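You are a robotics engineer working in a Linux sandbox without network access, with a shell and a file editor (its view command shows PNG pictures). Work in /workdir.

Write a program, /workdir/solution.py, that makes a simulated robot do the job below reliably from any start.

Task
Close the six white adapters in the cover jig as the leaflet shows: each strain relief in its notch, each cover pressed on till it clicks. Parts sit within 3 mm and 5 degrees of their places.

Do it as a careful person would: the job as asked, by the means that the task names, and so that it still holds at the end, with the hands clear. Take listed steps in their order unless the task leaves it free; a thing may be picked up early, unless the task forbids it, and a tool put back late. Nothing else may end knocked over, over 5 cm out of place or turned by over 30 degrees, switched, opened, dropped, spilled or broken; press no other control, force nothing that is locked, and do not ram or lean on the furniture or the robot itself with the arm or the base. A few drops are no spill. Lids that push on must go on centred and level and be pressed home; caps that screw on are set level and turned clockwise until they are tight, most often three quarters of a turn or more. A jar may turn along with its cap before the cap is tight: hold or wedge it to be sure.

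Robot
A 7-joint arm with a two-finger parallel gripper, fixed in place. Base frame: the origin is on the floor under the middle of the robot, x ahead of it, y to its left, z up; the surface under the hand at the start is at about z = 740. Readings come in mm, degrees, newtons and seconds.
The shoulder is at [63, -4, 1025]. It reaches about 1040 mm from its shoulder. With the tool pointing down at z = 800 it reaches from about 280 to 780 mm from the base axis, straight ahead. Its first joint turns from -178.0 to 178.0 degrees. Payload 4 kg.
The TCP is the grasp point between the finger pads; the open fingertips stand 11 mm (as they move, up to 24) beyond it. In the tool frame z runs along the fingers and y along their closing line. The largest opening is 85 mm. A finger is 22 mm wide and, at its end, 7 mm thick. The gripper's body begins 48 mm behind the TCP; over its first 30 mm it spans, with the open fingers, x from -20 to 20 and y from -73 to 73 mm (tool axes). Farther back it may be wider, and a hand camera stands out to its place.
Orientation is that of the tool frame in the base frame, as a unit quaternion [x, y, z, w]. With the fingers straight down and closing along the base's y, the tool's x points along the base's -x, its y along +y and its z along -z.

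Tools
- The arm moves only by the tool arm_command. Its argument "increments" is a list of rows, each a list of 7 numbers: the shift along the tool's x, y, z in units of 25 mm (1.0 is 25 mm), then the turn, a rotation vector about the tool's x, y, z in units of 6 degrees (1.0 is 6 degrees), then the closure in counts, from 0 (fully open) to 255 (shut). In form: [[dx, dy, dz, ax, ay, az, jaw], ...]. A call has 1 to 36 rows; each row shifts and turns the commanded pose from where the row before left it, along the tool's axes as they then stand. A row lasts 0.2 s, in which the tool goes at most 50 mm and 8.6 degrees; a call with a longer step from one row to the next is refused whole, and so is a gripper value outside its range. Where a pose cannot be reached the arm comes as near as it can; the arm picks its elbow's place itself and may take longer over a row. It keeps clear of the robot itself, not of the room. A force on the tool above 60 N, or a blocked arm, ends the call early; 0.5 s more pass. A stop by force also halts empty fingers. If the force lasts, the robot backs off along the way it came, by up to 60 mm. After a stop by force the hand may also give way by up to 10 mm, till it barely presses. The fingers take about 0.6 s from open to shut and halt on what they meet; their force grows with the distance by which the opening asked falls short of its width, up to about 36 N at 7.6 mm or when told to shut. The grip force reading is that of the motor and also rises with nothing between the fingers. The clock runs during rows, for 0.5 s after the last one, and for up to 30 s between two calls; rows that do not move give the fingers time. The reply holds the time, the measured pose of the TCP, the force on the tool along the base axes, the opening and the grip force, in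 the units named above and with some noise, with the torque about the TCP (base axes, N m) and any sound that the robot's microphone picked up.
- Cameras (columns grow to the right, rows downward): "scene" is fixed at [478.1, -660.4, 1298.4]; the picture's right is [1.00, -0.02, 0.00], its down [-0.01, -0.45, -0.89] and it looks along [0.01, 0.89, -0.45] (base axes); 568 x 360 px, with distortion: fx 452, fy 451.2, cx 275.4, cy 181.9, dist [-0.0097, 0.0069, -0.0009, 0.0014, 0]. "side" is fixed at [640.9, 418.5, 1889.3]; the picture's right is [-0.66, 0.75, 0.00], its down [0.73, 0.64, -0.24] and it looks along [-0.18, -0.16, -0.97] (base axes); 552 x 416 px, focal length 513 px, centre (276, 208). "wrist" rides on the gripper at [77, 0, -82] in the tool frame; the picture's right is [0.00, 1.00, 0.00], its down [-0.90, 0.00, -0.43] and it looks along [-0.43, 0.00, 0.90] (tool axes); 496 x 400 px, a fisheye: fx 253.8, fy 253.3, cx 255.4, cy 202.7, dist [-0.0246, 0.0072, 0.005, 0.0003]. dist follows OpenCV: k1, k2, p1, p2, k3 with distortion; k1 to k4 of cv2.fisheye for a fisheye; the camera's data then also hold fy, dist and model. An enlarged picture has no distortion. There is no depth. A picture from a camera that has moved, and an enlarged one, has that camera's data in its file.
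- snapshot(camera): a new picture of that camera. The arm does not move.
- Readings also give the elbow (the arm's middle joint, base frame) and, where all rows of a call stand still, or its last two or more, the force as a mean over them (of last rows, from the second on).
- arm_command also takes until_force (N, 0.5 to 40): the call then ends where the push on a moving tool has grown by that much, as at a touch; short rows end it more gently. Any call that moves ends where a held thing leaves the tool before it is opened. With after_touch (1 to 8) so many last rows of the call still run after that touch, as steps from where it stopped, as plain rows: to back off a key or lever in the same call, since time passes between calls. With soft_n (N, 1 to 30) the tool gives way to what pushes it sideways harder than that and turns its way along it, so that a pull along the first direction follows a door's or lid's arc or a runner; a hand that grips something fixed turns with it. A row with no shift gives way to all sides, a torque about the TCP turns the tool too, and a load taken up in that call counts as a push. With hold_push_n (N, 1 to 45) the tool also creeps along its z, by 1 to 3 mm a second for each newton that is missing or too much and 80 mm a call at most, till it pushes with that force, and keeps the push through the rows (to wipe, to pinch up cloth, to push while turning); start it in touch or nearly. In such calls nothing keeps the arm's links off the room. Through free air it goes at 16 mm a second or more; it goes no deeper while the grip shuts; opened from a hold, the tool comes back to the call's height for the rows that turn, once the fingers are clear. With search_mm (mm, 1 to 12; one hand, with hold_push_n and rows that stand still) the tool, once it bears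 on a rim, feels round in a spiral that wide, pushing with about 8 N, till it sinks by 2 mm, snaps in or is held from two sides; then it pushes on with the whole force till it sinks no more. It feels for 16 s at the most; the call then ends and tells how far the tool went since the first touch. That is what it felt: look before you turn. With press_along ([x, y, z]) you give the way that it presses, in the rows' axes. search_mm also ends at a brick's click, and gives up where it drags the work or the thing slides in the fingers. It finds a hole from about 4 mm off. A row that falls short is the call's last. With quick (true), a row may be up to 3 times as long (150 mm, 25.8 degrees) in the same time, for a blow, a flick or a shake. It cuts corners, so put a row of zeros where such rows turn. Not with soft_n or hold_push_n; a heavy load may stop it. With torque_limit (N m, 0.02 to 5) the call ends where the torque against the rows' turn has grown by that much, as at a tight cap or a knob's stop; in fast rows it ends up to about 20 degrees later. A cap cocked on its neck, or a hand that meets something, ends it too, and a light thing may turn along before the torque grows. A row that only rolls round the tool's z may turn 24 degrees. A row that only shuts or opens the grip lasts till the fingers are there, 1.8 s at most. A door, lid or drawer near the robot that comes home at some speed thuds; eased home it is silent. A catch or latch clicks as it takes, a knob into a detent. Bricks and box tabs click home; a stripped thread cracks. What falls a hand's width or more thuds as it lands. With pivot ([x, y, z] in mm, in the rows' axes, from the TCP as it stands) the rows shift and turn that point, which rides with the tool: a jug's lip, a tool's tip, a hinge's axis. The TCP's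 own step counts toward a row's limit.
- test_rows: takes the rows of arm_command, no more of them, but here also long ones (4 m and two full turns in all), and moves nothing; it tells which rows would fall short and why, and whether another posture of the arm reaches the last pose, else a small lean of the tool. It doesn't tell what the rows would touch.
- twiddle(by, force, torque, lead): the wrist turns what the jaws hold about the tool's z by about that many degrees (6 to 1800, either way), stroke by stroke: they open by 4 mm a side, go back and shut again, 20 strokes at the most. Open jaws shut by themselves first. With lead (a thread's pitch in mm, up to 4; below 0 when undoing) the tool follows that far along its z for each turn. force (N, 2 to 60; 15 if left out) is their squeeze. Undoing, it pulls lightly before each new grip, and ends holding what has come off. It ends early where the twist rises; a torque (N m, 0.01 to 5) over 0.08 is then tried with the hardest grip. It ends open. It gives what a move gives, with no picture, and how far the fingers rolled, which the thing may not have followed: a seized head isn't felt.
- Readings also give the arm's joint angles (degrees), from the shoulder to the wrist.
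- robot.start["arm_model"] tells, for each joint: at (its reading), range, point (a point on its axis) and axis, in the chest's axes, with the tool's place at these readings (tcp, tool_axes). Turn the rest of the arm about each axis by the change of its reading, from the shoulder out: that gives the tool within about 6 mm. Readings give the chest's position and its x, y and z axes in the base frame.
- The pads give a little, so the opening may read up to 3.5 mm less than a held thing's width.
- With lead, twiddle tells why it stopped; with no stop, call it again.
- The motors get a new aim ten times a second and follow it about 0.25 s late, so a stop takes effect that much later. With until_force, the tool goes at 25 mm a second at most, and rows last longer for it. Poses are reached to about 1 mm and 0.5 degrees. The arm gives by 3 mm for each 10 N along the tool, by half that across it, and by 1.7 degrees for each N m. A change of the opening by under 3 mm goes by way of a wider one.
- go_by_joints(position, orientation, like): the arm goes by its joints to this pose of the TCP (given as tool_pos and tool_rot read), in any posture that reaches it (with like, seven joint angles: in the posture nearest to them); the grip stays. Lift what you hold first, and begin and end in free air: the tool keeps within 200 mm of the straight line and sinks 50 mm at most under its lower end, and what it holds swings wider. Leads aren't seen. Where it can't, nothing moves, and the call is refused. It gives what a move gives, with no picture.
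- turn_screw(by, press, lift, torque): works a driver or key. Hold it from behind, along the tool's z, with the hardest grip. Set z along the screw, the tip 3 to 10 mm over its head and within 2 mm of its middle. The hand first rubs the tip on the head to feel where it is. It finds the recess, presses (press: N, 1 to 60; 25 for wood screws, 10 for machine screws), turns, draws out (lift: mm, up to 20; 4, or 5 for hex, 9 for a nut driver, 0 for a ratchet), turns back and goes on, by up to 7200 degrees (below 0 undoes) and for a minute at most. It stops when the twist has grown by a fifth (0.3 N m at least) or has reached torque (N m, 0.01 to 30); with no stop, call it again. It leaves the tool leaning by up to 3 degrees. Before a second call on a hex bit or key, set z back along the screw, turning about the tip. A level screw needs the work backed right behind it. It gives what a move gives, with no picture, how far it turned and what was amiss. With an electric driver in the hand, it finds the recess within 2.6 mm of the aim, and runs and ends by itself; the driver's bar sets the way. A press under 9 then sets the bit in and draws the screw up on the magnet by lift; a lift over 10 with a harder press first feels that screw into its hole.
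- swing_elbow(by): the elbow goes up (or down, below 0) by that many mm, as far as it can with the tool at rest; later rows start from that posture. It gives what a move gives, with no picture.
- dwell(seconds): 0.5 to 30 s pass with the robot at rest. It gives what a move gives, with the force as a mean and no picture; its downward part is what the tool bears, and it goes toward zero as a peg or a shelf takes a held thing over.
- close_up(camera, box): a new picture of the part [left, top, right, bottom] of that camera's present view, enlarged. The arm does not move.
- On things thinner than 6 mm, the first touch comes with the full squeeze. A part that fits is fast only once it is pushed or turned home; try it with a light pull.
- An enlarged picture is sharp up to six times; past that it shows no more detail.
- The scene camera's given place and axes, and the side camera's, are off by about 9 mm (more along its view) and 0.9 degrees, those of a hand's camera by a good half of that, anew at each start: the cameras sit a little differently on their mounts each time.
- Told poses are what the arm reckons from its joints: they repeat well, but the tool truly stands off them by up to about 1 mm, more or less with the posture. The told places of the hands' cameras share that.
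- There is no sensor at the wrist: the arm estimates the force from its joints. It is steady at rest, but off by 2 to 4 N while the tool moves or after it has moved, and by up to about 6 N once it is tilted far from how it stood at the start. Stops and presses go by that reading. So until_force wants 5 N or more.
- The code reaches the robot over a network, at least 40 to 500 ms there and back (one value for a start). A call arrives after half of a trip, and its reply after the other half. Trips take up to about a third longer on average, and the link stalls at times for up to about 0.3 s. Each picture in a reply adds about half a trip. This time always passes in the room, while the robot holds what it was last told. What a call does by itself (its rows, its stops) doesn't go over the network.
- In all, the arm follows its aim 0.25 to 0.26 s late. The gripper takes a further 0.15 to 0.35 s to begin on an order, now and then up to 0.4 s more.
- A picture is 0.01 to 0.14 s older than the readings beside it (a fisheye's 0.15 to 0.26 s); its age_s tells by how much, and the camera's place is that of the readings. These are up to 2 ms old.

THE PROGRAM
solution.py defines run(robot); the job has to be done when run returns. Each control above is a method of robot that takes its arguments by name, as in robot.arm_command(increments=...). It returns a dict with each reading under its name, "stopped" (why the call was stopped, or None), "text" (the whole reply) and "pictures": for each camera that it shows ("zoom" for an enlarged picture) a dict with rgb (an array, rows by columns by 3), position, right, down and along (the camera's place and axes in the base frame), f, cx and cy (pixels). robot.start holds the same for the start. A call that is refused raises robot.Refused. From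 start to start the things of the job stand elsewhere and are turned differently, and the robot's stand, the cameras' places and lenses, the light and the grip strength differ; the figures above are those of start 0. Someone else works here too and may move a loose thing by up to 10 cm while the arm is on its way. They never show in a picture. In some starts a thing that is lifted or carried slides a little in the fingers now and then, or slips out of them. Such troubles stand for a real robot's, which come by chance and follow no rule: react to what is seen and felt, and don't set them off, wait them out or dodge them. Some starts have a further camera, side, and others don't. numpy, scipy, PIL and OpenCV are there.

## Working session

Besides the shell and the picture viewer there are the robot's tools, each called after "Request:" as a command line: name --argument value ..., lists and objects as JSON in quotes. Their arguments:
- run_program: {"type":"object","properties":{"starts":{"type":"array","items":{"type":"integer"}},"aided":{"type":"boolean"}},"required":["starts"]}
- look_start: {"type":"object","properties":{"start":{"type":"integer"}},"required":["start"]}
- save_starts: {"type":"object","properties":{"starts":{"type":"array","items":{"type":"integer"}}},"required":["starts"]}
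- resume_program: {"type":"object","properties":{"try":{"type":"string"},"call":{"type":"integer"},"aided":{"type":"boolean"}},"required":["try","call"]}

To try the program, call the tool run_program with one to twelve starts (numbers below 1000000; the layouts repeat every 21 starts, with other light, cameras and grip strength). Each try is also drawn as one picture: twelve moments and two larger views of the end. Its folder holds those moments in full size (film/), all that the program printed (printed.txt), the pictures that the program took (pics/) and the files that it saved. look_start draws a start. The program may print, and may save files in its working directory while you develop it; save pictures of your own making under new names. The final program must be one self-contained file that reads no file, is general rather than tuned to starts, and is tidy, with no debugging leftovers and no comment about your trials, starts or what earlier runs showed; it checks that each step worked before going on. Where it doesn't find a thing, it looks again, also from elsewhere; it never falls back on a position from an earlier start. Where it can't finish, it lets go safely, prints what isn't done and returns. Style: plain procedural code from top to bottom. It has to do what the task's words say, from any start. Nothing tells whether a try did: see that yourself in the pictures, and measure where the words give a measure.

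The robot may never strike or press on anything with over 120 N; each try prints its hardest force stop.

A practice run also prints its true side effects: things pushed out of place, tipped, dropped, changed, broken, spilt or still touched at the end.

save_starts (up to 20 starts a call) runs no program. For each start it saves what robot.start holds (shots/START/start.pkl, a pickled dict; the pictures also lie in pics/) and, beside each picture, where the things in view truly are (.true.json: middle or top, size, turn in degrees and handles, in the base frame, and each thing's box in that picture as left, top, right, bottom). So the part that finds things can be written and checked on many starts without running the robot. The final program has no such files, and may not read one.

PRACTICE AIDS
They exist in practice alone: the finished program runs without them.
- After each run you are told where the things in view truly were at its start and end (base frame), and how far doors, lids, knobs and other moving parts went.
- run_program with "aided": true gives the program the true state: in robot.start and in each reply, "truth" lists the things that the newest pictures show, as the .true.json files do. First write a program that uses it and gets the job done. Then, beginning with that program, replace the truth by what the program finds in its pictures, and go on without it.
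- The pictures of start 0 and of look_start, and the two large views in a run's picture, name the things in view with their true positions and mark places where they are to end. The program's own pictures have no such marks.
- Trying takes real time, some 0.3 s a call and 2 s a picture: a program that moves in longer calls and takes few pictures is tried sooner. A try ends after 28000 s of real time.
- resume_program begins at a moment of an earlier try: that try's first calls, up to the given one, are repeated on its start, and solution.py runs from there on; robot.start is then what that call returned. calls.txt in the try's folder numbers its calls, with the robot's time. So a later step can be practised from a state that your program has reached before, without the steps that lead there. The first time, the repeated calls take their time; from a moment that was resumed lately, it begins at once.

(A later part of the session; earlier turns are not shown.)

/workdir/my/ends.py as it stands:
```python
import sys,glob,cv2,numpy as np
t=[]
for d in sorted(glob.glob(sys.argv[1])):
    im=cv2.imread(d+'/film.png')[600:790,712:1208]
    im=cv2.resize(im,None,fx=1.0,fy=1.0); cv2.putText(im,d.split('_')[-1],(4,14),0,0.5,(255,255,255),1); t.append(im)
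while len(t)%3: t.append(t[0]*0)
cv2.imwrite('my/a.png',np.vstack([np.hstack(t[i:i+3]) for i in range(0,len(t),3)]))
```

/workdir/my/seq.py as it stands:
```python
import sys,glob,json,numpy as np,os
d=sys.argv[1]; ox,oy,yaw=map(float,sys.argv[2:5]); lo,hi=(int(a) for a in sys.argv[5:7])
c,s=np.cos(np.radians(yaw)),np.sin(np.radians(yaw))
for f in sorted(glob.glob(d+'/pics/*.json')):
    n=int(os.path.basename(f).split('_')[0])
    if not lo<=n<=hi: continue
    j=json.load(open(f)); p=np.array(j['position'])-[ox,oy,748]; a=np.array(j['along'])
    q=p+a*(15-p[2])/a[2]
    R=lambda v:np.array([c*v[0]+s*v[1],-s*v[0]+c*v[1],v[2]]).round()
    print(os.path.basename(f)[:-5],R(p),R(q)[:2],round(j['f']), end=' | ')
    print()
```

View /workdir/my/a.png

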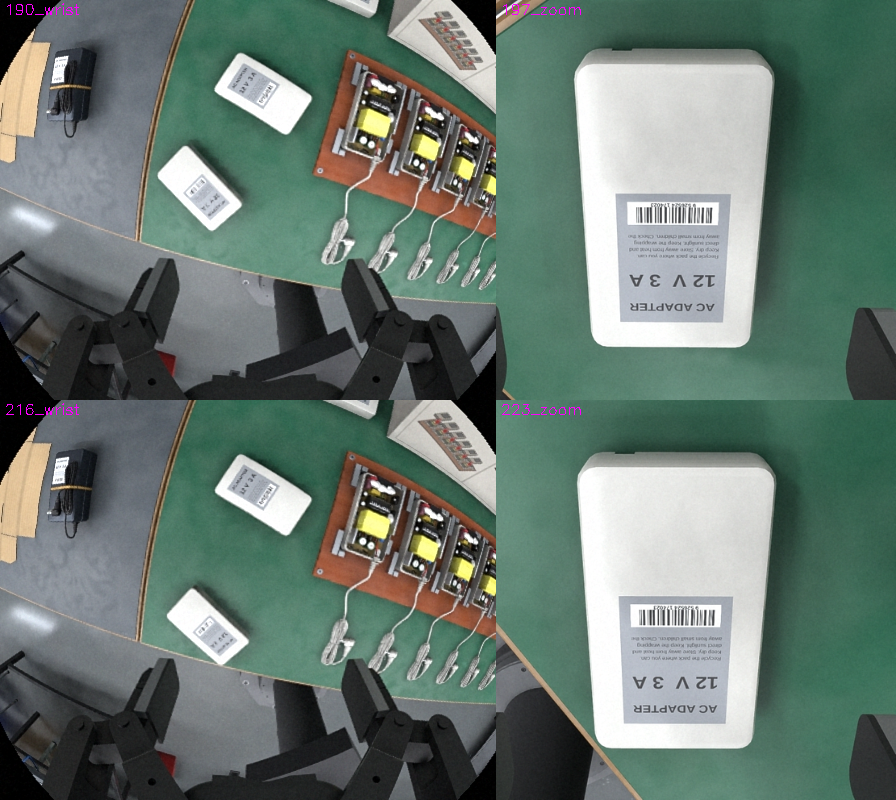

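Request:
run_program --starts '[209,212,213,214,215,216,217,218,219,220,221,222]' --aided false

```text
start 209: the program ran to its end; ended at 735 s after 413 calls; force stops 0; side effects: none; picture: runs/046_start209/film.png
truly, at the start (base frame, mm): open white adapter middle [260.0, 535.0, 764.0], turned -45.0 degrees; open white adapter middle [320.0, 474.0, 764.0], turned -45.0 degrees; open white adapter middle [381.0, 414.0, 764.0], turned -45.0 degrees; open white adapter middle [442.0, 353.0, 764.0], turned -45.0 degrees; open white adapter middle [503.0, 292.0, 764.0], turned -45.0 degrees; open white adapter middle [564.0, 231.0, 764.0], turned -45.0 degrees; white strain relief middle [212.0, 472.0, 753.0], turned -57.0 degrees; white strain relief middle [276.0, 407.0, 753.0], turned -35.0 degrees; white strain relief middle [334.0, 350.0, 753.0], turned -53.0 degrees; white strain relief middle [399.0, 285.0, 753.0], turned -31.0 degrees; white strain relief middle [455.0, 228.0, 753.0], turned -55.0 degrees; white strain relief middle [520.0, 164.0, 753.0], turned -36.0 degrees; white adapter cover middle [40.0, 539.0, 749.0], turned -145.0 degrees; white adapter cover middle [151.0, 628.0, 749.0], turned -91.0 degrees; white adapter cover middle [342.0, 724.0, 749.0], turned 5.0 degrees; white adapter cover middle [741.0, 306.0, 749.0], turned -40.0 degrees
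truly, at the end (base frame, mm): open white adapter middle [259.0, 535.0, 764.0], turned -45.0 degrees; open white adapter middle [320.0, 475.0, 764.0], turned -45.0 degrees; open white adapter middle [381.0, 414.0, 764.0], turned -46.0 degrees; open white adapter middle [442.0, 353.0, 764.0], turned -45.0 degrees; open white adapter middle [503.0, 292.0, 764.0], turned -45.0 degrees; open white adapter middle [563.0, 231.0, 764.0], turned -46.0 degrees; white strain relief middle [230.0, 483.0, 766.0], turned -46.0 degrees; white strain relief middle [290.0, 423.0, 766.0], turned -45.0 degrees; white strain relief middle [351.0, 363.0, 766.0], turned -47.0 degrees; white strain relief middle [413.0, 301.0, 765.0], turned -46.0 degrees; white strain relief middle [473.0, 240.0, 766.0], turned -46.0 degrees; white strain relief middle [533.0, 179.0, 765.0], turned -46.0 degrees; white adapter cover middle [259.0, 535.0, 776.0], turned -45.0 degrees; white adapter cover middle [320.0, 475.0, 776.0], turned -45.0 degrees; white adapter cover middle [381.0, 414.0, 776.0], turned -46.0 degrees; white adapter cover middle [442.0, 353.0, 776.0], turned -45.0 degrees
6 of 6 adapters are closed.

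start 212: the program ran to its end; ended at 732 s after 431 calls; force stops 0; side effects: none; picture: runs/046_start212/film.png
truly, at the start (base frame, mm): open white adapter middle [295.0, 641.0, 764.0], turned -45.0 degrees; open white adapter middle [356.0, 581.0, 764.0], turned -45.0 degrees; open white adapter middle [416.0, 520.0, 764.0], turned -45.0 degrees; open white adapter middle [477.0, 459.0, 764.0], turned -45.0 degrees; open white adapter middle [538.0, 398.0, 764.0], turned -45.0 degrees; open white adapter middle [599.0, 337.0, 764.0], turned -45.0 degrees; white strain relief middle [247.0, 578.0, 753.0], turned -57.0 degrees; white strain relief middle [312.0, 513.0, 753.0], turned -35.0 degrees; white strain relief middle [369.0, 456.0, 753.0], turned -53.0 degrees; white strain relief middle [434.0, 391.0, 753.0], turned -31.0 degrees; white strain relief middle [491.0, 334.0, 753.0], turned -55.0 degrees; white strain relief middle [555.0, 270.0, 753.0], turned -36.0 degrees; white adapter cover middle [127.0, 660.0, 749.0], turned -1.0 degrees; white adapter cover middle [229.0, 875.0, 749.0], turned -113.0 degrees; white adapter cover middle [353.0, 831.0, 749.0], turned -64.0 degrees; white adapter cover middle [767.0, 430.0, 749.0], turned 147.0 degrees
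truly, at the end (base frame, mm): open white adapter middle [295.0, 642.0, 764.0], turned -46.0 degrees; open white adapter middle [356.0, 581.0, 764.0], turned -45.0 degrees; open white adapter middle [417.0, 519.0, 764.0], turned -45.0 degrees; open white adapter middle [477.0, 459.0, 764.0], turned -45.0 degrees; open white adapter middle [538.0, 398.0, 764.0], turned -45.0 degrees; open white adapter middle [599.0, 337.0, 764.0], turned -45.0 degrees; white strain relief middle [265.0, 590.0, 765.0], turned -45.0 degrees; white strain relief middle [326.0, 529.0, 765.0], turned -47.0 degrees; white strain relief middle [387.0, 467.0, 765.0], turned -47.0 degrees; white strain relief middle [448.0, 407.0, 765.0], turned -45.0 degrees; white strain relief middle [508.0, 346.0, 765.0], turned -45.0 degrees; white strain relief middle [569.0, 285.0, 766.0], turned -44.0 degrees; white adapter cover middle [295.0, 642.0, 776.0], turned -45.0 degrees; white adapter cover middle [417.0, 519.0, 776.0], turned -45.0 degrees; white adapter cover middle [356.0, 581.0, 776.0], turned -45.0 degrees; white adapter cover middle [477.0, 459.0, 776.0], turned -45.0 degrees
6 of 6 adapters are closed.

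start 213: the program ran to its end; ended at 698 s after 456 calls; force stops 0; side effects: none; picture: runs/046_start213/film.png
truly, at the start (base frame, mm): open white adapter middle [295.0, 500.0, 764.0], turned -45.0 degrees; open white adapter middle [356.0, 439.0, 764.0], turned -45.0 degrees; open white adapter middle [416.0, 378.0, 764.0], turned -45.0 degrees; open white adapter middle [477.0, 317.0, 764.0], turned -45.0 degrees; open white adapter middle [538.0, 257.0, 764.0], turned -45.0 degrees; open white adapter middle [599.0, 196.0, 764.0], turned -45.0 degrees; white strain relief middle [247.0, 437.0, 753.0], turned -57.0 degrees; white strain relief middle [312.0, 372.0, 753.0], turned -35.0 degrees; white strain relief middle [369.0, 314.0, 753.0], turned -53.0 degrees; white strain relief middle [434.0, 249.0, 753.0], turned -31.0 degrees; white strain relief middle [491.0, 193.0, 753.0], turned -55.0 degrees; white strain relief middle [555.0, 129.0, 753.0], turned -36.0 degrees; white adapter cover middle [60.0, 494.0, 749.0], turned 22.0 degrees; white adapter cover middle [167.0, 572.0, 749.0], turned 77.0 degrees; white adapter cover middle [273.0, 704.0, 749.0], turned 104.0 degrees; white adapter cover middle [894.0, 197.0, 749.0], turned -87.0 degrees
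truly, at the end (base frame, mm): open white adapter middle [295.0, 501.0, 764.0], turned -45.0 degrees; open white adapter middle [355.0, 439.0, 764.0], turned -46.0 degrees; open white adapter middle [417.0, 379.0, 764.0], turned -45.0 degrees; open white adapter middle [478.0, 318.0, 764.0], turned -45.0 degrees; open white adapter middle [538.0, 257.0, 764.0], turned -46.0 degrees; open white adapter middle [599.0, 196.0, 764.0], turned -45.0 degrees; white strain relief middle [265.0, 449.0, 766.0], turned -45.0 degrees; white strain relief middle [325.0, 387.0, 765.0], turned -46.0 degrees; white strain relief middle [387.0, 327.0, 765.0], turned -46.0 degrees; white strain relief middle [448.0, 266.0, 765.0], turned -48.0 degrees; white strain relief middle [508.0, 205.0, 765.0], turned -45.0 degrees; white strain relief middle [568.0, 144.0, 765.0], turned -45.0 degrees; white adapter cover middle [295.0, 501.0, 776.0], turned -45.0 degrees; white adapter cover middle [355.0, 439.0, 776.0], turned -46.0 degrees; white adapter cover middle [417.0, 379.0, 776.0], turned -45.0 degrees; white adapter cover middle [478.0, 318.0, 776.0], turned -45.0 degrees
Setback: the hand did not get where it should (stopped in row 8: the held thing left the tool; the commanded pose is now the measured one)
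6 of 6 adapters are closed.

start 214: the program ran to its end; ended at 657 s after 426 calls; force stops 0; side effects: none; picture: runs/046_start214/film.png
truly, at the start (base frame, mm): open white adapter middle [260.0, 535.0, 764.0], turned -45.0 degrees; open white adapter middle [320.0, 474.0, 764.0], turned -45.0 degrees; open white adapter middle [381.0, 414.0, 764.0], turned -45.0 degrees; open white adapter middle [442.0, 353.0, 764.0], turned -45.0 degrees; open white adapter middle [503.0, 292.0, 764.0], turned -45.0 degrees; open white adapter middle [564.0, 231.0, 764.0], turned -45.0 degrees; white strain relief middle [212.0, 472.0, 753.0], turned -57.0 degrees; white strain relief middle [276.0, 407.0, 753.0], turned -35.0 degrees; white strain relief middle [334.0, 350.0, 753.0], turned -53.0 degrees; white strain relief middle [399.0, 285.0, 753.0], turned -31.0 degrees; white strain relief middle [455.0, 228.0, 753.0], turned -55.0 degrees; white strain relief middle [520.0, 164.0, 753.0], turned -36.0 degrees; white adapter cover middle [13.0, 554.0, 749.0], turned 146.0 degrees; white adapter cover middle [123.0, 642.0, 749.0], turned 20.0 degrees; white adapter cover middle [276.0, 769.0, 749.0], turned -87.0 degrees; white adapter cover middle [689.0, 113.0, 749.0], turned 122.0 degrees
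truly, at the end (base frame, mm): open white adapter middle [260.0, 535.0, 764.0], turned -44.0 degrees; open white adapter middle [320.0, 475.0, 764.0], turned -45.0 degrees; open white adapter middle [382.0, 414.0, 764.0], turned -45.0 degrees; open white adapter middle [443.0, 353.0, 764.0], turned -45.0 degrees; open white adapter middle [503.0, 292.0, 764.0], turned -45.0 degrees; open white adapter middle [563.0, 231.0, 764.0], turned -45.0 degrees; white strain relief middle [231.0, 483.0, 766.0], turned -44.0 degrees; white strain relief middle [290.0, 422.0, 765.0], turned -45.0 degrees; white strain relief middle [352.0, 362.0, 766.0], turned -46.0 degrees; white strain relief middle [413.0, 301.0, 766.0], turned -45.0 degrees; white strain relief middle [474.0, 240.0, 765.0], turned -45.0 degrees; white strain relief middle [534.0, 179.0, 765.0], turned -45.0 degrees; white adapter cover middle [260.0, 535.0, 776.0], turned -44.0 degrees; white adapter cover middle [320.0, 475.0, 776.0], turned -45.0 degrees; white adapter cover middle [382.0, 414.0, 776.0], turned -45.0 degrees; white adapter cover middle [503.0, 292.0, 776.0], turned -45.0 degrees
6 of 6 adapters are closed.

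start 215: the program ran to its end; ended at 716 s after 447 calls; force stops 0; side effects: none; picture: runs/046_start215/film.png
truly, at the start (base frame, mm): open white adapter middle [260.0, 606.0, 764.0], turned -45.0 degrees; open white adapter middle [320.0, 545.0, 764.0], turned -45.0 degrees; open white adapter middle [381.0, 484.0, 764.0], turned -45.0 degrees; open white adapter middle [442.0, 424.0, 764.0], turned -45.0 degrees; open white adapter middle [503.0, 363.0, 764.0], turned -45.0 degrees; open white adapter middle [564.0, 302.0, 764.0], turned -45.0 degrees; white strain relief middle [212.0, 543.0, 753.0], turned -57.0 degrees; white strain relief middle [276.0, 478.0, 753.0], turned -35.0 degrees; white strain relief middle [334.0, 420.0, 753.0], turned -53.0 degrees; white strain relief middle [399.0, 355.0, 753.0], turned -31.0 degrees; white strain relief middle [455.0, 299.0, 753.0], turned -55.0 degrees; white strain relief middle [520.0, 235.0, 753.0], turned -36.0 degrees; white adapter cover middle [20.0, 597.0, 749.0], turned -11.0 degrees; white adapter cover middle [159.0, 693.0, 749.0], turned 39.0 degrees; white adapter cover middle [302.0, 802.0, 749.0], turned -80.0 degrees; white adapter cover middle [755.0, 223.0, 749.0], turned 83.0 degrees
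truly, at the end (base frame, mm): open white adapter middle [260.0, 607.0, 764.0], turned -45.0 degrees; open white adapter middle [320.0, 546.0, 764.0], turned -45.0 degrees; open white adapter middle [381.0, 485.0, 764.0], turned -45.0 degrees; open white adapter middle [441.0, 424.0, 764.0], turned -46.0 degrees; open white adapter middle [503.0, 363.0, 764.0], turned -45.0 degrees; open white adapter middle [563.0, 301.0, 764.0], turned -45.0 degrees; white strain relief middle [230.0, 555.0, 765.0], turned -45.0 degrees; white strain relief middle [290.0, 494.0, 765.0], turned -46.0 degrees; white strain relief middle [352.0, 433.0, 765.0], turned -47.0 degrees; white strain relief middle [411.0, 372.0, 766.0], turned -46.0 degrees; white strain relief middle [474.0, 311.0, 766.0], turned -45.0 degrees; white strain relief middle [533.0, 249.0, 765.0], turned -46.0 degrees; white adapter cover middle [260.0, 607.0, 776.0], turned -45.0 degrees; white adapter cover middle [320.0, 546.0, 776.0], turned -46.0 degrees; white adapter cover middle [381.0, 485.0, 776.0], turned -45.0 degrees; white adapter cover middle [441.0, 424.0, 776.0], turned -46.0 degrees
6 of 6 adapters are closed.

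start 216: the program ran to its end; ended at 686 s after 441 calls; force stops 0; side effects: none; picture: runs/046_start216/film.png
truly, at the start (base frame, mm): open white adapter middle [330.0, 465.0, 764.0], turned -45.0 degrees; open white adapter middle [391.0, 404.0, 764.0], turned -45.0 degrees; open white adapter middle [452.0, 343.0, 764.0], turned -45.0 degrees; open white adapter middle [513.0, 282.0, 764.0], turned -45.0 degrees; open white adapter middle [573.0, 221.0, 764.0], turned -45.0 degrees; open white adapter middle [634.0, 161.0, 764.0], turned -45.0 degrees; white strain relief middle [282.0, 401.0, 753.0], turned -57.0 degrees; white strain relief middle [347.0, 336.0, 753.0], turned -35.0 degrees; white strain relief middle [405.0, 279.0, 753.0], turned -53.0 degrees; white strain relief middle [470.0, 214.0, 753.0], turned -31.0 degrees; white strain relief middle [526.0, 158.0, 753.0], turned -55.0 degrees; white strain relief middle [590.0, 93.0, 753.0], turned -36.0 degrees; white adapter cover middle [171.0, 550.0, 749.0], turned 16.0 degrees; white adapter cover middle [331.0, 605.0, 749.0], turned 160.0 degrees; white adapter cover middle [199.0, 694.0, 749.0], turned -169.0 degrees; white adapter cover middle [913.0, 118.0, 749.0], turned 27.0 degrees
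truly, at the end (base frame, mm): open white adapter middle [330.0, 466.0, 764.0], turned -45.0 degrees; open white adapter middle [391.0, 404.0, 764.0], turned -45.0 degrees; open white adapter middle [452.0, 343.0, 764.0], turned -45.0 degrees; open white adapter middle [512.0, 281.0, 764.0], turned -45.0 degrees; open white adapter middle [574.0, 221.0, 764.0], turned -45.0 degrees; open white adapter middle [635.0, 161.0, 764.0], turned -45.0 degrees; white strain relief middle [301.0, 414.0, 766.0], turned -45.0 degrees; white strain relief middle [361.0, 352.0, 766.0], turned -46.0 degrees; white strain relief middle [422.0, 291.0, 765.0], turned -45.0 degrees; white strain relief middle [483.0, 229.0, 765.0], turned -45.0 degrees; white strain relief middle [544.0, 169.0, 765.0], turned -45.0 degrees; white strain relief middle [606.0, 109.0, 766.0], turned -45.0 degrees; white adapter cover middle [330.0, 466.0, 776.0], turned -45.0 degrees; white adapter cover middle [452.0, 343.0, 776.0], turned -45.0 degrees; white adapter cover middle [391.0, 404.0, 776.0], turned -45.0 degrees; white adapter cover middle [512.0, 281.0, 776.0], turned -45.0 degrees
6 of 6 adapters are closed.

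start 217: the program ran to its end; ended at 660 s after 425 calls; force stops 0; side effects: none; picture: runs/046_start217/film.png
truly, at the start (base frame, mm): open white adapter middle [330.0, 465.0, 764.0], turned -45.0 degrees; open white adapter middle [391.0, 404.0, 764.0], turned -45.0 degrees; open white adapter middle [452.0, 343.0, 764.0], turned -45.0 degrees; open white adapter middle [513.0, 282.0, 764.0], turned -45.0 degrees; open white adapter middle [573.0, 221.0, 764.0], turned -45.0 degrees; open white adapter middle [634.0, 161.0, 764.0], turned -45.0 degrees; white strain relief middle [282.0, 401.0, 753.0], turned -57.0 degrees; white strain relief middle [347.0, 336.0, 753.0], turned -35.0 degrees; white strain relief middle [405.0, 279.0, 753.0], turned -53.0 degrees; white strain relief middle [470.0, 214.0, 753.0], turned -31.0 degrees; white strain relief middle [526.0, 158.0, 753.0], turned -55.0 degrees; white strain relief middle [590.0, 93.0, 753.0], turned -36.0 degrees; white adapter cover middle [113.0, 500.0, 749.0], turned -84.0 degrees; white adapter cover middle [215.0, 569.0, 749.0], turned 37.0 degrees; white adapter cover middle [310.0, 647.0, 749.0], turned -40.0 degrees; white adapter cover middle [822.0, 224.0, 749.0], turned -172.0 degrees
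truly, at the end (base frame, mm): open white adapter middle [330.0, 464.0, 764.0], turned -44.0 degrees; open white adapter middle [391.0, 403.0, 764.0], turned -45.0 degrees; open white adapter middle [452.0, 342.0, 764.0], turned -45.0 degrees; open white adapter middle [513.0, 282.0, 764.0], turned -45.0 degrees; open white adapter middle [574.0, 221.0, 764.0], turned -45.0 degrees; open white adapter middle [635.0, 161.0, 764.0], turned -45.0 degrees; white strain relief middle [301.0, 412.0, 765.0], turned -44.0 degrees; white strain relief middle [362.0, 351.0, 765.0], turned -46.0 degrees; white strain relief middle [422.0, 290.0, 765.0], turned -46.0 degrees; white strain relief middle [483.0, 230.0, 765.0], turned -44.0 degrees; white strain relief middle [544.0, 168.0, 765.0], turned -46.0 degrees; white strain relief middle [605.0, 108.0, 765.0], turned -44.0 degrees; white adapter cover middle [330.0, 464.0, 776.0], turned -45.0 degrees; white adapter cover middle [391.0, 403.0, 776.0], turned -45.0 degrees; white adapter cover middle [452.0, 342.0, 776.0], turned -45.0 degrees; white adapter cover middle [513.0, 282.0, 776.0], turned -45.0 degrees
6 of 6 adapters are closed.

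start 218: the program ran to its end; ended at 778 s after 457 calls; force stops 0; side effects: none; picture: runs/046_start218/film.png
truly, at the start (base frame, mm): open white adapter middle [330.0, 465.0, 764.0], turned -45.0 degrees; open white adapter middle [391.0, 404.0, 764.0], turned -45.0 degrees; open white adapter middle [452.0, 343.0, 764.0], turned -45.0 degrees; open white adapter middle [513.0, 282.0, 764.0], turned -45.0 degrees; open white adapter middle [573.0, 221.0, 764.0], turned -45.0 degrees; open white adapter middle [634.0, 161.0, 764.0], turned -45.0 degrees; white strain relief middle [282.0, 401.0, 753.0], turned -57.0 degrees; white strain relief middle [347.0, 336.0, 753.0], turned -35.0 degrees; white strain relief middle [405.0, 279.0, 753.0], turned -53.0 degrees; white strain relief middle [470.0, 214.0, 753.0], turned -31.0 degrees; white strain relief middle [526.0, 158.0, 753.0], turned -55.0 degrees; white strain relief middle [590.0, 93.0, 753.0], turned -36.0 degrees; white adapter cover middle [95.0, 444.0, 749.0], turned -107.0 degrees; white adapter cover middle [189.0, 536.0, 749.0], turned 80.0 degrees; white adapter cover middle [280.0, 634.0, 749.0], turned -107.0 degrees; white adapter cover middle [867.0, 202.0, 749.0], turned -41.0 degrees
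truly, at the end (base frame, mm): open white adapter middle [330.0, 465.0, 764.0], turned -45.0 degrees; open white adapter middle [391.0, 404.0, 764.0], turned -45.0 degrees; open white adapter middle [451.0, 343.0, 764.0], turned -45.0 degrees; open white adapter middle [513.0, 282.0, 764.0], turned -45.0 degrees; open white adapter middle [574.0, 222.0, 764.0], turned -45.0 degrees; open white adapter middle [635.0, 160.0, 764.0], turned -45.0 degrees; white strain relief middle [301.0, 413.0, 765.0], turned -45.0 degrees; white strain relief middle [361.0, 352.0, 765.0], turned -46.0 degrees; white strain relief middle [422.0, 291.0, 765.0], turned -45.0 degrees; white strain relief middle [484.0, 230.0, 765.0], turned -45.0 degrees; white strain relief middle [544.0, 170.0, 765.0], turned -45.0 degrees; white strain relief middle [605.0, 108.0, 765.0], turned -47.0 degrees; white adapter cover middle [330.0, 465.0, 776.0], turned -45.0 degrees; white adapter cover middle [391.0, 404.0, 776.0], turned -45.0 degrees; white adapter cover middle [451.0, 343.0, 776.0], turned -45.0 degrees; white adapter cover middle [513.0, 282.0, 776.0], turned -45.0 degrees
Setback: a finger met something on its way down to a cover
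6 of 6 adapters are closed.

start 219: the program ran to its end; ended at 776 s after 472 calls; force stops 0; side effects: none; picture: runs/046_start219/film.png
truly, at the start (base frame, mm): open white adapter middle [295.0, 500.0, 764.0], turned -45.0 degrees; open white adapter middle [356.0, 439.0, 764.0], turned -45.0 degrees; open white adapter middle [416.0, 378.0, 764.0], turned -45.0 degrees; open white adapter middle [477.0, 317.0, 764.0], turned -45.0 degrees; open white adapter middle [538.0, 257.0, 764.0], turned -45.0 degrees; open white adapter middle [599.0, 196.0, 764.0], turned -45.0 degrees; white strain relief middle [247.0, 437.0, 753.0], turned -57.0 degrees; white strain relief middle [312.0, 372.0, 753.0], turned -35.0 degrees; white strain relief middle [369.0, 314.0, 753.0], turned -53.0 degrees; white strain relief middle [434.0, 249.0, 753.0], turned -31.0 degrees; white strain relief middle [491.0, 193.0, 753.0], turned -55.0 degrees; white strain relief middle [555.0, 129.0, 753.0], turned -36.0 degrees; white adapter cover middle [66.0, 493.0, 749.0], turned -81.0 degrees; white adapter cover middle [169.0, 620.0, 749.0], turned 58.0 degrees; white adapter cover middle [278.0, 676.0, 749.0], turned -37.0 degrees; white adapter cover middle [873.0, 212.0, 749.0], turned 11.0 degrees
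truly, at the end (base frame, mm): open white adapter middle [296.0, 500.0, 764.0], turned -45.0 degrees; open white adapter middle [355.0, 439.0, 764.0], turned -46.0 degrees; open white adapter middle [416.0, 378.0, 764.0], turned -45.0 degrees; open white adapter middle [477.0, 318.0, 764.0], turned -45.0 degrees; open white adapter middle [539.0, 257.0, 764.0], turned -45.0 degrees; open white adapter middle [598.0, 196.0, 764.0], turned -45.0 degrees; white strain relief middle [267.0, 448.0, 765.0], turned -46.0 degrees; white strain relief middle [325.0, 387.0, 765.0], turned -46.0 degrees; white strain relief middle [386.0, 327.0, 766.0], turned -46.0 degrees; white strain relief middle [447.0, 267.0, 765.0], turned -47.0 degrees; white strain relief middle [509.0, 205.0, 765.0], turned -44.0 degrees; white strain relief middle [568.0, 144.0, 765.0], turned -46.0 degrees; white adapter cover middle [296.0, 500.0, 776.0], turned -45.0 degrees; white adapter cover middle [355.0, 439.0, 776.0], turned -46.0 degrees; white adapter cover middle [416.0, 378.0, 776.0], turned -46.0 degrees; white adapter cover middle [477.0, 318.0, 776.0], turned -45.0 degrees
Setback: the hand did not get where it should (stopped in row 8: the held thing left the tool; the commanded pose is now the measured one)
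6 of 6 adapters are closed.

start 220: the program ran to its end; ended at 816 s after 516 calls; force stops 0; side effects: none; picture: runs/046_start220/film.png
truly, at the start (base frame, mm): open white adapter middle [366.0, 571.0, 764.0], turned -45.0 degrees; open white adapter middle [426.0, 510.0, 764.0], turned -45.0 degrees; open white adapter middle [487.0, 449.0, 764.0], turned -45.0 degrees; open white adapter middle [548.0, 388.0, 764.0], turned -45.0 degrees; open white adapter middle [609.0, 327.0, 764.0], turned -45.0 degrees; open white adapter middle [670.0, 267.0, 764.0], turned -45.0 degrees; white strain relief middle [318.0, 507.0, 753.0], turned -57.0 degrees; white strain relief middle [383.0, 442.0, 753.0], turned -35.0 degrees; white strain relief middle [440.0, 385.0, 753.0], turned -53.0 degrees; white strain relief middle [505.0, 320.0, 753.0], turned -31.0 degrees; white strain relief middle [561.0, 264.0, 753.0], turned -55.0 degrees; white strain relief middle [626.0, 199.0, 753.0], turned -36.0 degrees; white adapter cover middle [186.0, 541.0, 749.0], turned -134.0 degrees; white adapter cover middle [262.0, 670.0, 749.0], turned -129.0 degrees; white adapter cover middle [356.0, 786.0, 749.0], turned -20.0 degrees; white adapter cover middle [911.0, 289.0, 749.0], turned 24.0 degrees
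truly, at the end (base frame, mm): open white adapter middle [366.0, 570.0, 764.0], turned -45.0 degrees; open white adapter middle [426.0, 509.0, 764.0], turned -45.0 degrees; open white adapter middle [487.0, 449.0, 764.0], turned -45.0 degrees; open white adapter middle [549.0, 388.0, 764.0], turned -45.0 degrees; open white adapter middle [609.0, 327.0, 764.0], turned -45.0 degrees; open white adapter middle [671.0, 267.0, 764.0], turned -45.0 degrees; white strain relief middle [336.0, 518.0, 765.0], turned -46.0 degrees; white strain relief middle [396.0, 457.0, 765.0], turned -45.0 degrees; white strain relief middle [457.0, 397.0, 765.0], turned -46.0 degrees; white strain relief middle [519.0, 335.0, 765.0], turned -45.0 degrees; white strain relief middle [580.0, 275.0, 766.0], turned -46.0 degrees; white strain relief middle [641.0, 214.0, 765.0], turned -45.0 degrees; white adapter cover middle [366.0, 570.0, 776.0], turned -45.0 degrees; white adapter cover middle [426.0, 509.0, 776.0], turned -45.0 degrees; white adapter cover middle [487.0, 449.0, 776.0], turned -45.0 degrees; white adapter cover middle [549.0, 388.0, 776.0], turned -45.0 degrees
Setback: a cover is no longer where it was
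6 of 6 adapters are closed.

start 221: the program ran to its end; ended at 645 s after 427 calls; force stops 0; side effects: none; picture: runs/046_start221/film.png
truly, at the start (base frame, mm): open white adapter middle [512.0, 295.0, 764.0], turned -90.0 degrees; open white adapter middle [512.0, 209.0, 764.0], turned -90.0 degrees; open white adapter middle [512.0, 123.0, 764.0], turned -90.0 degrees; open white adapter middle [512.0, 37.0, 764.0], turned -90.0 degrees; open white adapter middle [512.0, -49.0, 764.0], turned -90.0 degrees; open white adapter middle [512.0, -135.0, 764.0], turned -90.0 degrees; white strain relief middle [433.0, 284.0, 753.0], turned -102.0 degrees; white strain relief middle [433.0, 193.0, 753.0], turned -80.0 degrees; white strain relief middle [433.0, 111.0, 753.0], turned -98.0 degrees; white strain relief middle [433.0, 19.0, 753.0], turned -76.0 degrees; white strain relief middle [433.0, -60.0, 753.0], turned -100.0 degrees; white strain relief middle [433.0, -151.0, 753.0], turned -81.0 degrees; white adapter cover middle [338.0, 433.0, 749.0], turned -141.0 degrees; white adapter cover middle [713.0, 362.0, 749.0], turned -82.0 degrees; white adapter cover middle [695.0, 480.0, 749.0], turned -99.0 degrees; white adapter cover middle [689.0, -286.0, 749.0], turned 100.0 degrees
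truly, at the end (base frame, mm): open white adapter middle [512.0, 296.0, 764.0], turned -90.0 degrees; open white adapter middle [512.0, 210.0, 764.0], turned -90.0 degrees; open white adapter middle [512.0, 123.0, 764.0], turned -90.0 degrees; open white adapter middle [513.0, 38.0, 764.0], turned -90.0 degrees; open white adapter middle [513.0, -48.0, 764.0], turned -90.0 degrees; open white adapter middle [511.0, -135.0, 764.0], turned -90.0 degrees; white strain relief middle [455.0, 279.0, 766.0], turned -90.0 degrees; white strain relief middle [454.0, 194.0, 765.0], turned -91.0 degrees; white strain relief middle [454.0, 107.0, 766.0], turned -90.0 degrees; white strain relief middle [455.0, 22.0, 766.0], turned -90.0 degrees; white strain relief middle [455.0, -64.0, 766.0], turned -91.0 degrees; white strain relief middle [453.0, -151.0, 765.0], turned -90.0 degrees; white adapter cover middle [512.0, 296.0, 776.0], turned -90.0 degrees; white adapter cover middle [512.0, 123.0, 776.0], turned -90.0 degrees; white adapter cover middle [512.0, 210.0, 776.0], turned -90.0 degrees; white adapter cover middle [513.0, 38.0, 776.0], turned -90.0 degrees
6 of 6 adapters are closed.

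start 222: the program ran to its end; ended at 863 s after 503 calls; force stops 0; side effects: none; picture: runs/046_start222/film.png
truly, at the start (base frame, mm): open white adapter middle [366.0, 571.0, 764.0], turned -45.0 degrees; open white adapter middle [426.0, 510.0, 764.0], turned -45.0 degrees; open white adapter middle [487.0, 449.0, 764.0], turned -45.0 degrees; open white adapter middle [548.0, 388.0, 764.0], turned -45.0 degrees; open white adapter middle [609.0, 327.0, 764.0], turned -45.0 degrees; open white adapter middle [670.0, 267.0, 764.0], turned -45.0 degrees; white strain relief middle [318.0, 507.0, 753.0], turned -57.0 degrees; white strain relief middle [383.0, 442.0, 753.0], turned -35.0 degrees; white strain relief middle [440.0, 385.0, 753.0], turned -53.0 degrees; white strain relief middle [505.0, 320.0, 753.0], turned -31.0 degrees; white strain relief middle [561.0, 264.0, 753.0], turned -55.0 degrees; white strain relief middle [626.0, 199.0, 753.0], turned -36.0 degrees; white adapter cover middle [125.0, 545.0, 749.0], turned -171.0 degrees; white adapter cover middle [264.0, 672.0, 749.0], turned -176.0 degrees; white adapter cover middle [450.0, 752.0, 749.0], turned 85.0 degrees; white adapter cover middle [862.0, 333.0, 749.0], turned 129.0 degrees
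truly, at the end (base frame, mm): open white adapter middle [365.0, 570.0, 764.0], turned -44.0 degrees; open white adapter middle [427.0, 510.0, 764.0], turned -45.0 degrees; open white adapter middle [487.0, 448.0, 764.0], turned -45.0 degrees; open white adapter middle [548.0, 388.0, 764.0], turned -44.0 degrees; open white adapter middle [609.0, 326.0, 764.0], turned -45.0 degrees; open white adapter middle [669.0, 265.0, 764.0], turned -45.0 degrees; white strain relief middle [337.0, 518.0, 765.0], turned -45.0 degrees; white strain relief middle [397.0, 458.0, 765.0], turned -45.0 degrees; white strain relief middle [458.0, 396.0, 765.0], turned -46.0 degrees; white strain relief middle [520.0, 336.0, 765.0], turned -43.0 degrees; white strain relief middle [579.0, 274.0, 765.0], turned -46.0 degrees; white strain relief middle [640.0, 213.0, 765.0], turned -43.0 degrees; white adapter cover middle [365.0, 570.0, 776.0], turned -44.0 degrees; white adapter cover middle [427.0, 510.0, 776.0], turned -45.0 degrees; white adapter cover middle [487.0, 448.0, 776.0], turned -45.0 degrees; white adapter cover middle [548.0, 388.0, 776.0], turned -44.0 degrees
6 of 6 adapters are closed.
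```

```bash
cd /workdir; python3 my/ends.py 'runs/046_*'; cmp solution.py src/main.py && echo same; cmp solution.py runs/046_start222/solution.py && echo same_as_run; grep -H -vE '6 of 6' runs/04[56]_*/printed.txt | cut -c1-170; for s in 213:447:348 219:447:348 218:482:313; do IFS=: read n x y <<<$s; echo $n; python3 my/seq.py runs/046_start$n $x $y 45 0 900 | awk '{$1=$1};1' | sed 's/\. / /g; s/\.\]/]/g' | grep -B3 -A12 -m1 -E ' (28[3-7])\] .* 3[2-5][0-9] ' | paste - - - - | cut -c1-210; done
```

```text
same
same_as_run
runs/045_start200/printed.txt:Setback: a cover is no longer where it was
runs/045_start201/printed.txt:Setback: the hand did not get where it should (stopped in row 9: the held thing left the tool; the commanded pose is now the measured one)
runs/045_start203/printed.txt:Setback: a cover is no longer where it was
runs/045_start208/printed.txt:Setback: the hand did not get where it should (stopped in row 5: the force on the tool changed by as much as was asked; the commanded pose n
runs/046_start213/printed.txt:Setback: the hand did not get where it should (stopped in row 8: the held thing left the tool; the commanded pose is now the measured one)
runs/046_start218/printed.txt:Setback: a finger met something on its way down to a cover
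runs/046_start219/printed.txt:Setback: the hand did not get where it should (stopped in row 8: the held thing left the tool; the commanded pose is now the measured one)
runs/046_start220/printed.txt:Setback: a cover is no longer where it was
213
247_wrist [-10 343 323] [-19 341] 254 |	248_zoom [-10 343 323] [-19 341] 922 |	250_zoom [183 341 173] [140 367] 683 |	260_zoom [-12 232 285] [-39 233] 339 |
261_zoom [-12 232 285] [-39 233] 682 |	262_zoom [-12 232 285] [-39 233] 798 |	264_zoom [-12 77 285] [-38 77] 339 |	265_zoom [-12 77 285] [-39 77] 795 |
267_zoom [-12 -73 286] [-39 -72] 338 |	269_zoom [ -12 -227 285] [ -38 -227] 339 |	271_wrist [-64 350 308] [-154 325] 254 |	273_wrist [-11 341 324] [-19 340] 254 |
274_zoom [-11 341 324] [-19 340] 929 |	276_zoom [175 350 173] [132 376] 650 |	288_wrist [-64 349 308] [-155 325] 254 |	291_wrist [-11 343 323] [-18 341] 254 |
219
194_zoom [-10 342 322] [-19 340] 968 |	196_zoom [ -0 233 174] [-77 232] 584 |	198_zoom [-105 327 164] [-162 369] 717 |	208_zoom [-12 232 286] [-38 233] 340 |
209_zoom [-12 232 286] [-38 233] 719 |	210_zoom [-12 232 286] [-38 233] 742 |	213_zoom [-11 77 286] [-36 77] 346 |	215_zoom [-10 -73 284] [-38 -72] 339 |
217_zoom [ -10 -228 285] [ -36 -228] 340 |	218_zoom [ -10 -228 285] [ -36 -228] 796 |	220_wrist [-64 349 309] [-152 326] 254 |	221_zoom [-64 349 309] [-151 326] 739 |
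222_zoom [-64 349 309] [-151 326] 1083 |	224_wrist [-10 342 324] [-19 339] 254 |	225_zoom [-10 342 324] [-19 339] 975 |	226_zoom [-10 342 324] [-19 339] 739 |
218
376_zoom [ -11 -340 323] [ -18 -338] 777 |	377_zoom [ -11 -340 323] [ -18 -338] 567 |	379_zoom [ 219 -351 190] [ 228 -351] 556 |	386_zoom [ -13 -230 284] [ -37 -230] 336 |
387_zoom [ -13 -230 284] [ -37 -230] 790 |	388_zoom [ -13 -230 284] [ -37 -230] 713 |	390_zoom [-11 -75 284] [-37 -76] 336 |	391_zoom [-11 -75 284] [-37 -76] 697 |
393_zoom [-11 74 285] [-37 74] 336 |	394_zoom [-11 74 285] [-37 74] 795 |	395_zoom [-11 74 285] [-37 74] 650 |	397_zoom [-11 230 284] [-37 230] 336 |
399_wrist [ -64 -347 307] [-152 -323] 254 |	401_wrist [ -11 -340 322] [ -20 -338] 254 |	402_zoom [ -11 -340 322] [ -20 -338] 817 |	403_zoom [ -11 -340 322] [ -20 -338] 562 |
```

View /workdir/my/a.png

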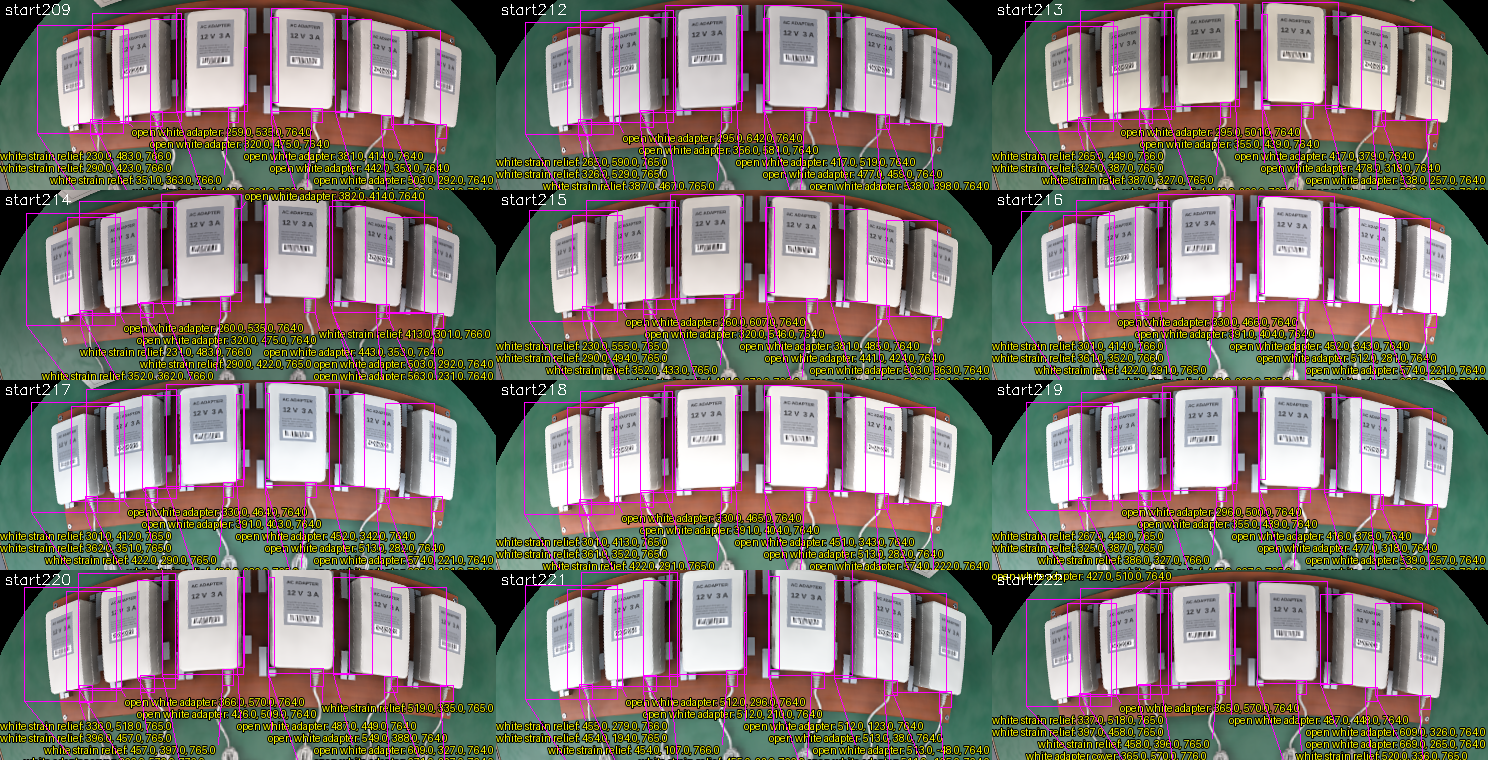

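```bash
cd /workdir; python3 my/seq.py runs/046_start218 482 313 45 365 420 | awk '{$1=$1};1' | paste - - - | cut -c1-190; python3 - <<'E'
import cv2,numpy as np,glob
def g(d,n):
    im=cv2.imread(glob.glob(f'runs/{d}/pics/{n}_*.png')[0]); im=cv2.resize(im,(372,300)) if im.shape[0]!=im.shape[1] else cv2.copyMakeBorder(cv2.resize(im,(300,300)),0,0,0,72,0); cv2.putText(im,f'{d[9:]} {n}',(4,14),0,0.5,(255,0,255),1); return im
rows=[[('046_start218',375),('046_start218',401),('045_start201',320),('045_start201',351)],[('046_start213',247),('046_start213',273),('046_start219',193),('046_start219',224)]]
out=[]
for r in rows:
    t=[]
    for d,n in r:
        while not glob.glob(f'runs/{d}/pics/{n}_wrist.png'): n-=1
        t.append(g(d,n))
    out.append(np.hstack(t))
cv2.imwrite('my/a.png',np.vstack(out))
E
```

```text
366_zoom [ 76. -129. 136.] [ 19. -129.] 300 |	371_zoom [ 32. -133. 187.] [ -50. -132.] 419 |	373_wrist [ -64. -347. 309.] [-153. -324.] 254 |
375_wrist [ -11. -340. 323.] [ -18. -338.] 254 |	376_zoom [ -11. -340. 323.] [ -18. -338.] 777 |	377_zoom [ -11. -340. 323.] [ -18. -338.] 567 |
379_zoom [ 219. -351. 190.] [ 228. -351.] 556 |	386_zoom [ -13. -230. 284.] [ -37. -230.] 336 |	387_zoom [ -13. -230. 284.] [ -37. -230.] 790 |
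388_zoom [ -13. -230. 284.] [ -37. -230.] 713 |	390_zoom [-11. -75. 284.] [-37. -76.] 336 |	391_zoom [-11. -75. 284.] [-37. -76.] 697 |
393_zoom [-11. 74. 285.] [-37. 74.] 336 |	394_zoom [-11. 74. 285.] [-37. 74.] 795 |	395_zoom [-11. 74. 285.] [-37. 74.] 650 |
397_zoom [-11. 230. 284.] [-37. 230.] 336 |	399_wrist [ -64. -347. 307.] [-152. -323.] 254 |	401_wrist [ -11. -340. 322.] [ -20. -338.] 254 |
402_zoom [ -11. -340. 322.] [ -20. -338.] 817 |	403_zoom [ -11. -340. 322.] [ -20. -338.] 562 |	405_zoom [ 190. -412. 193.] [ 214. -415.] 544 |
417_wrist [ -64. -347. 307.] [-152. -323.] 254 |	419_wrist [ -10. -339. 322.] [ -19. -339.] 254 |	420_zoom [ -10. -339. 322.] [ -19. -339.] 1051 |
```

View /workdir/my/a.png

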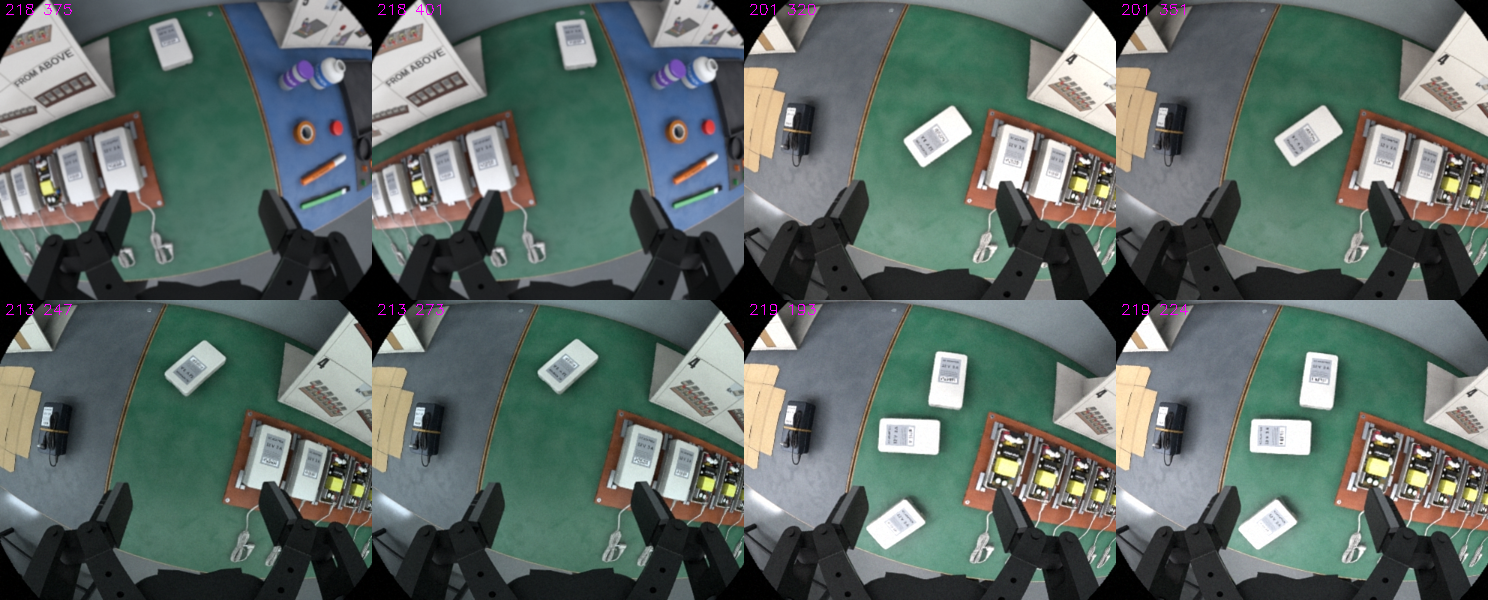

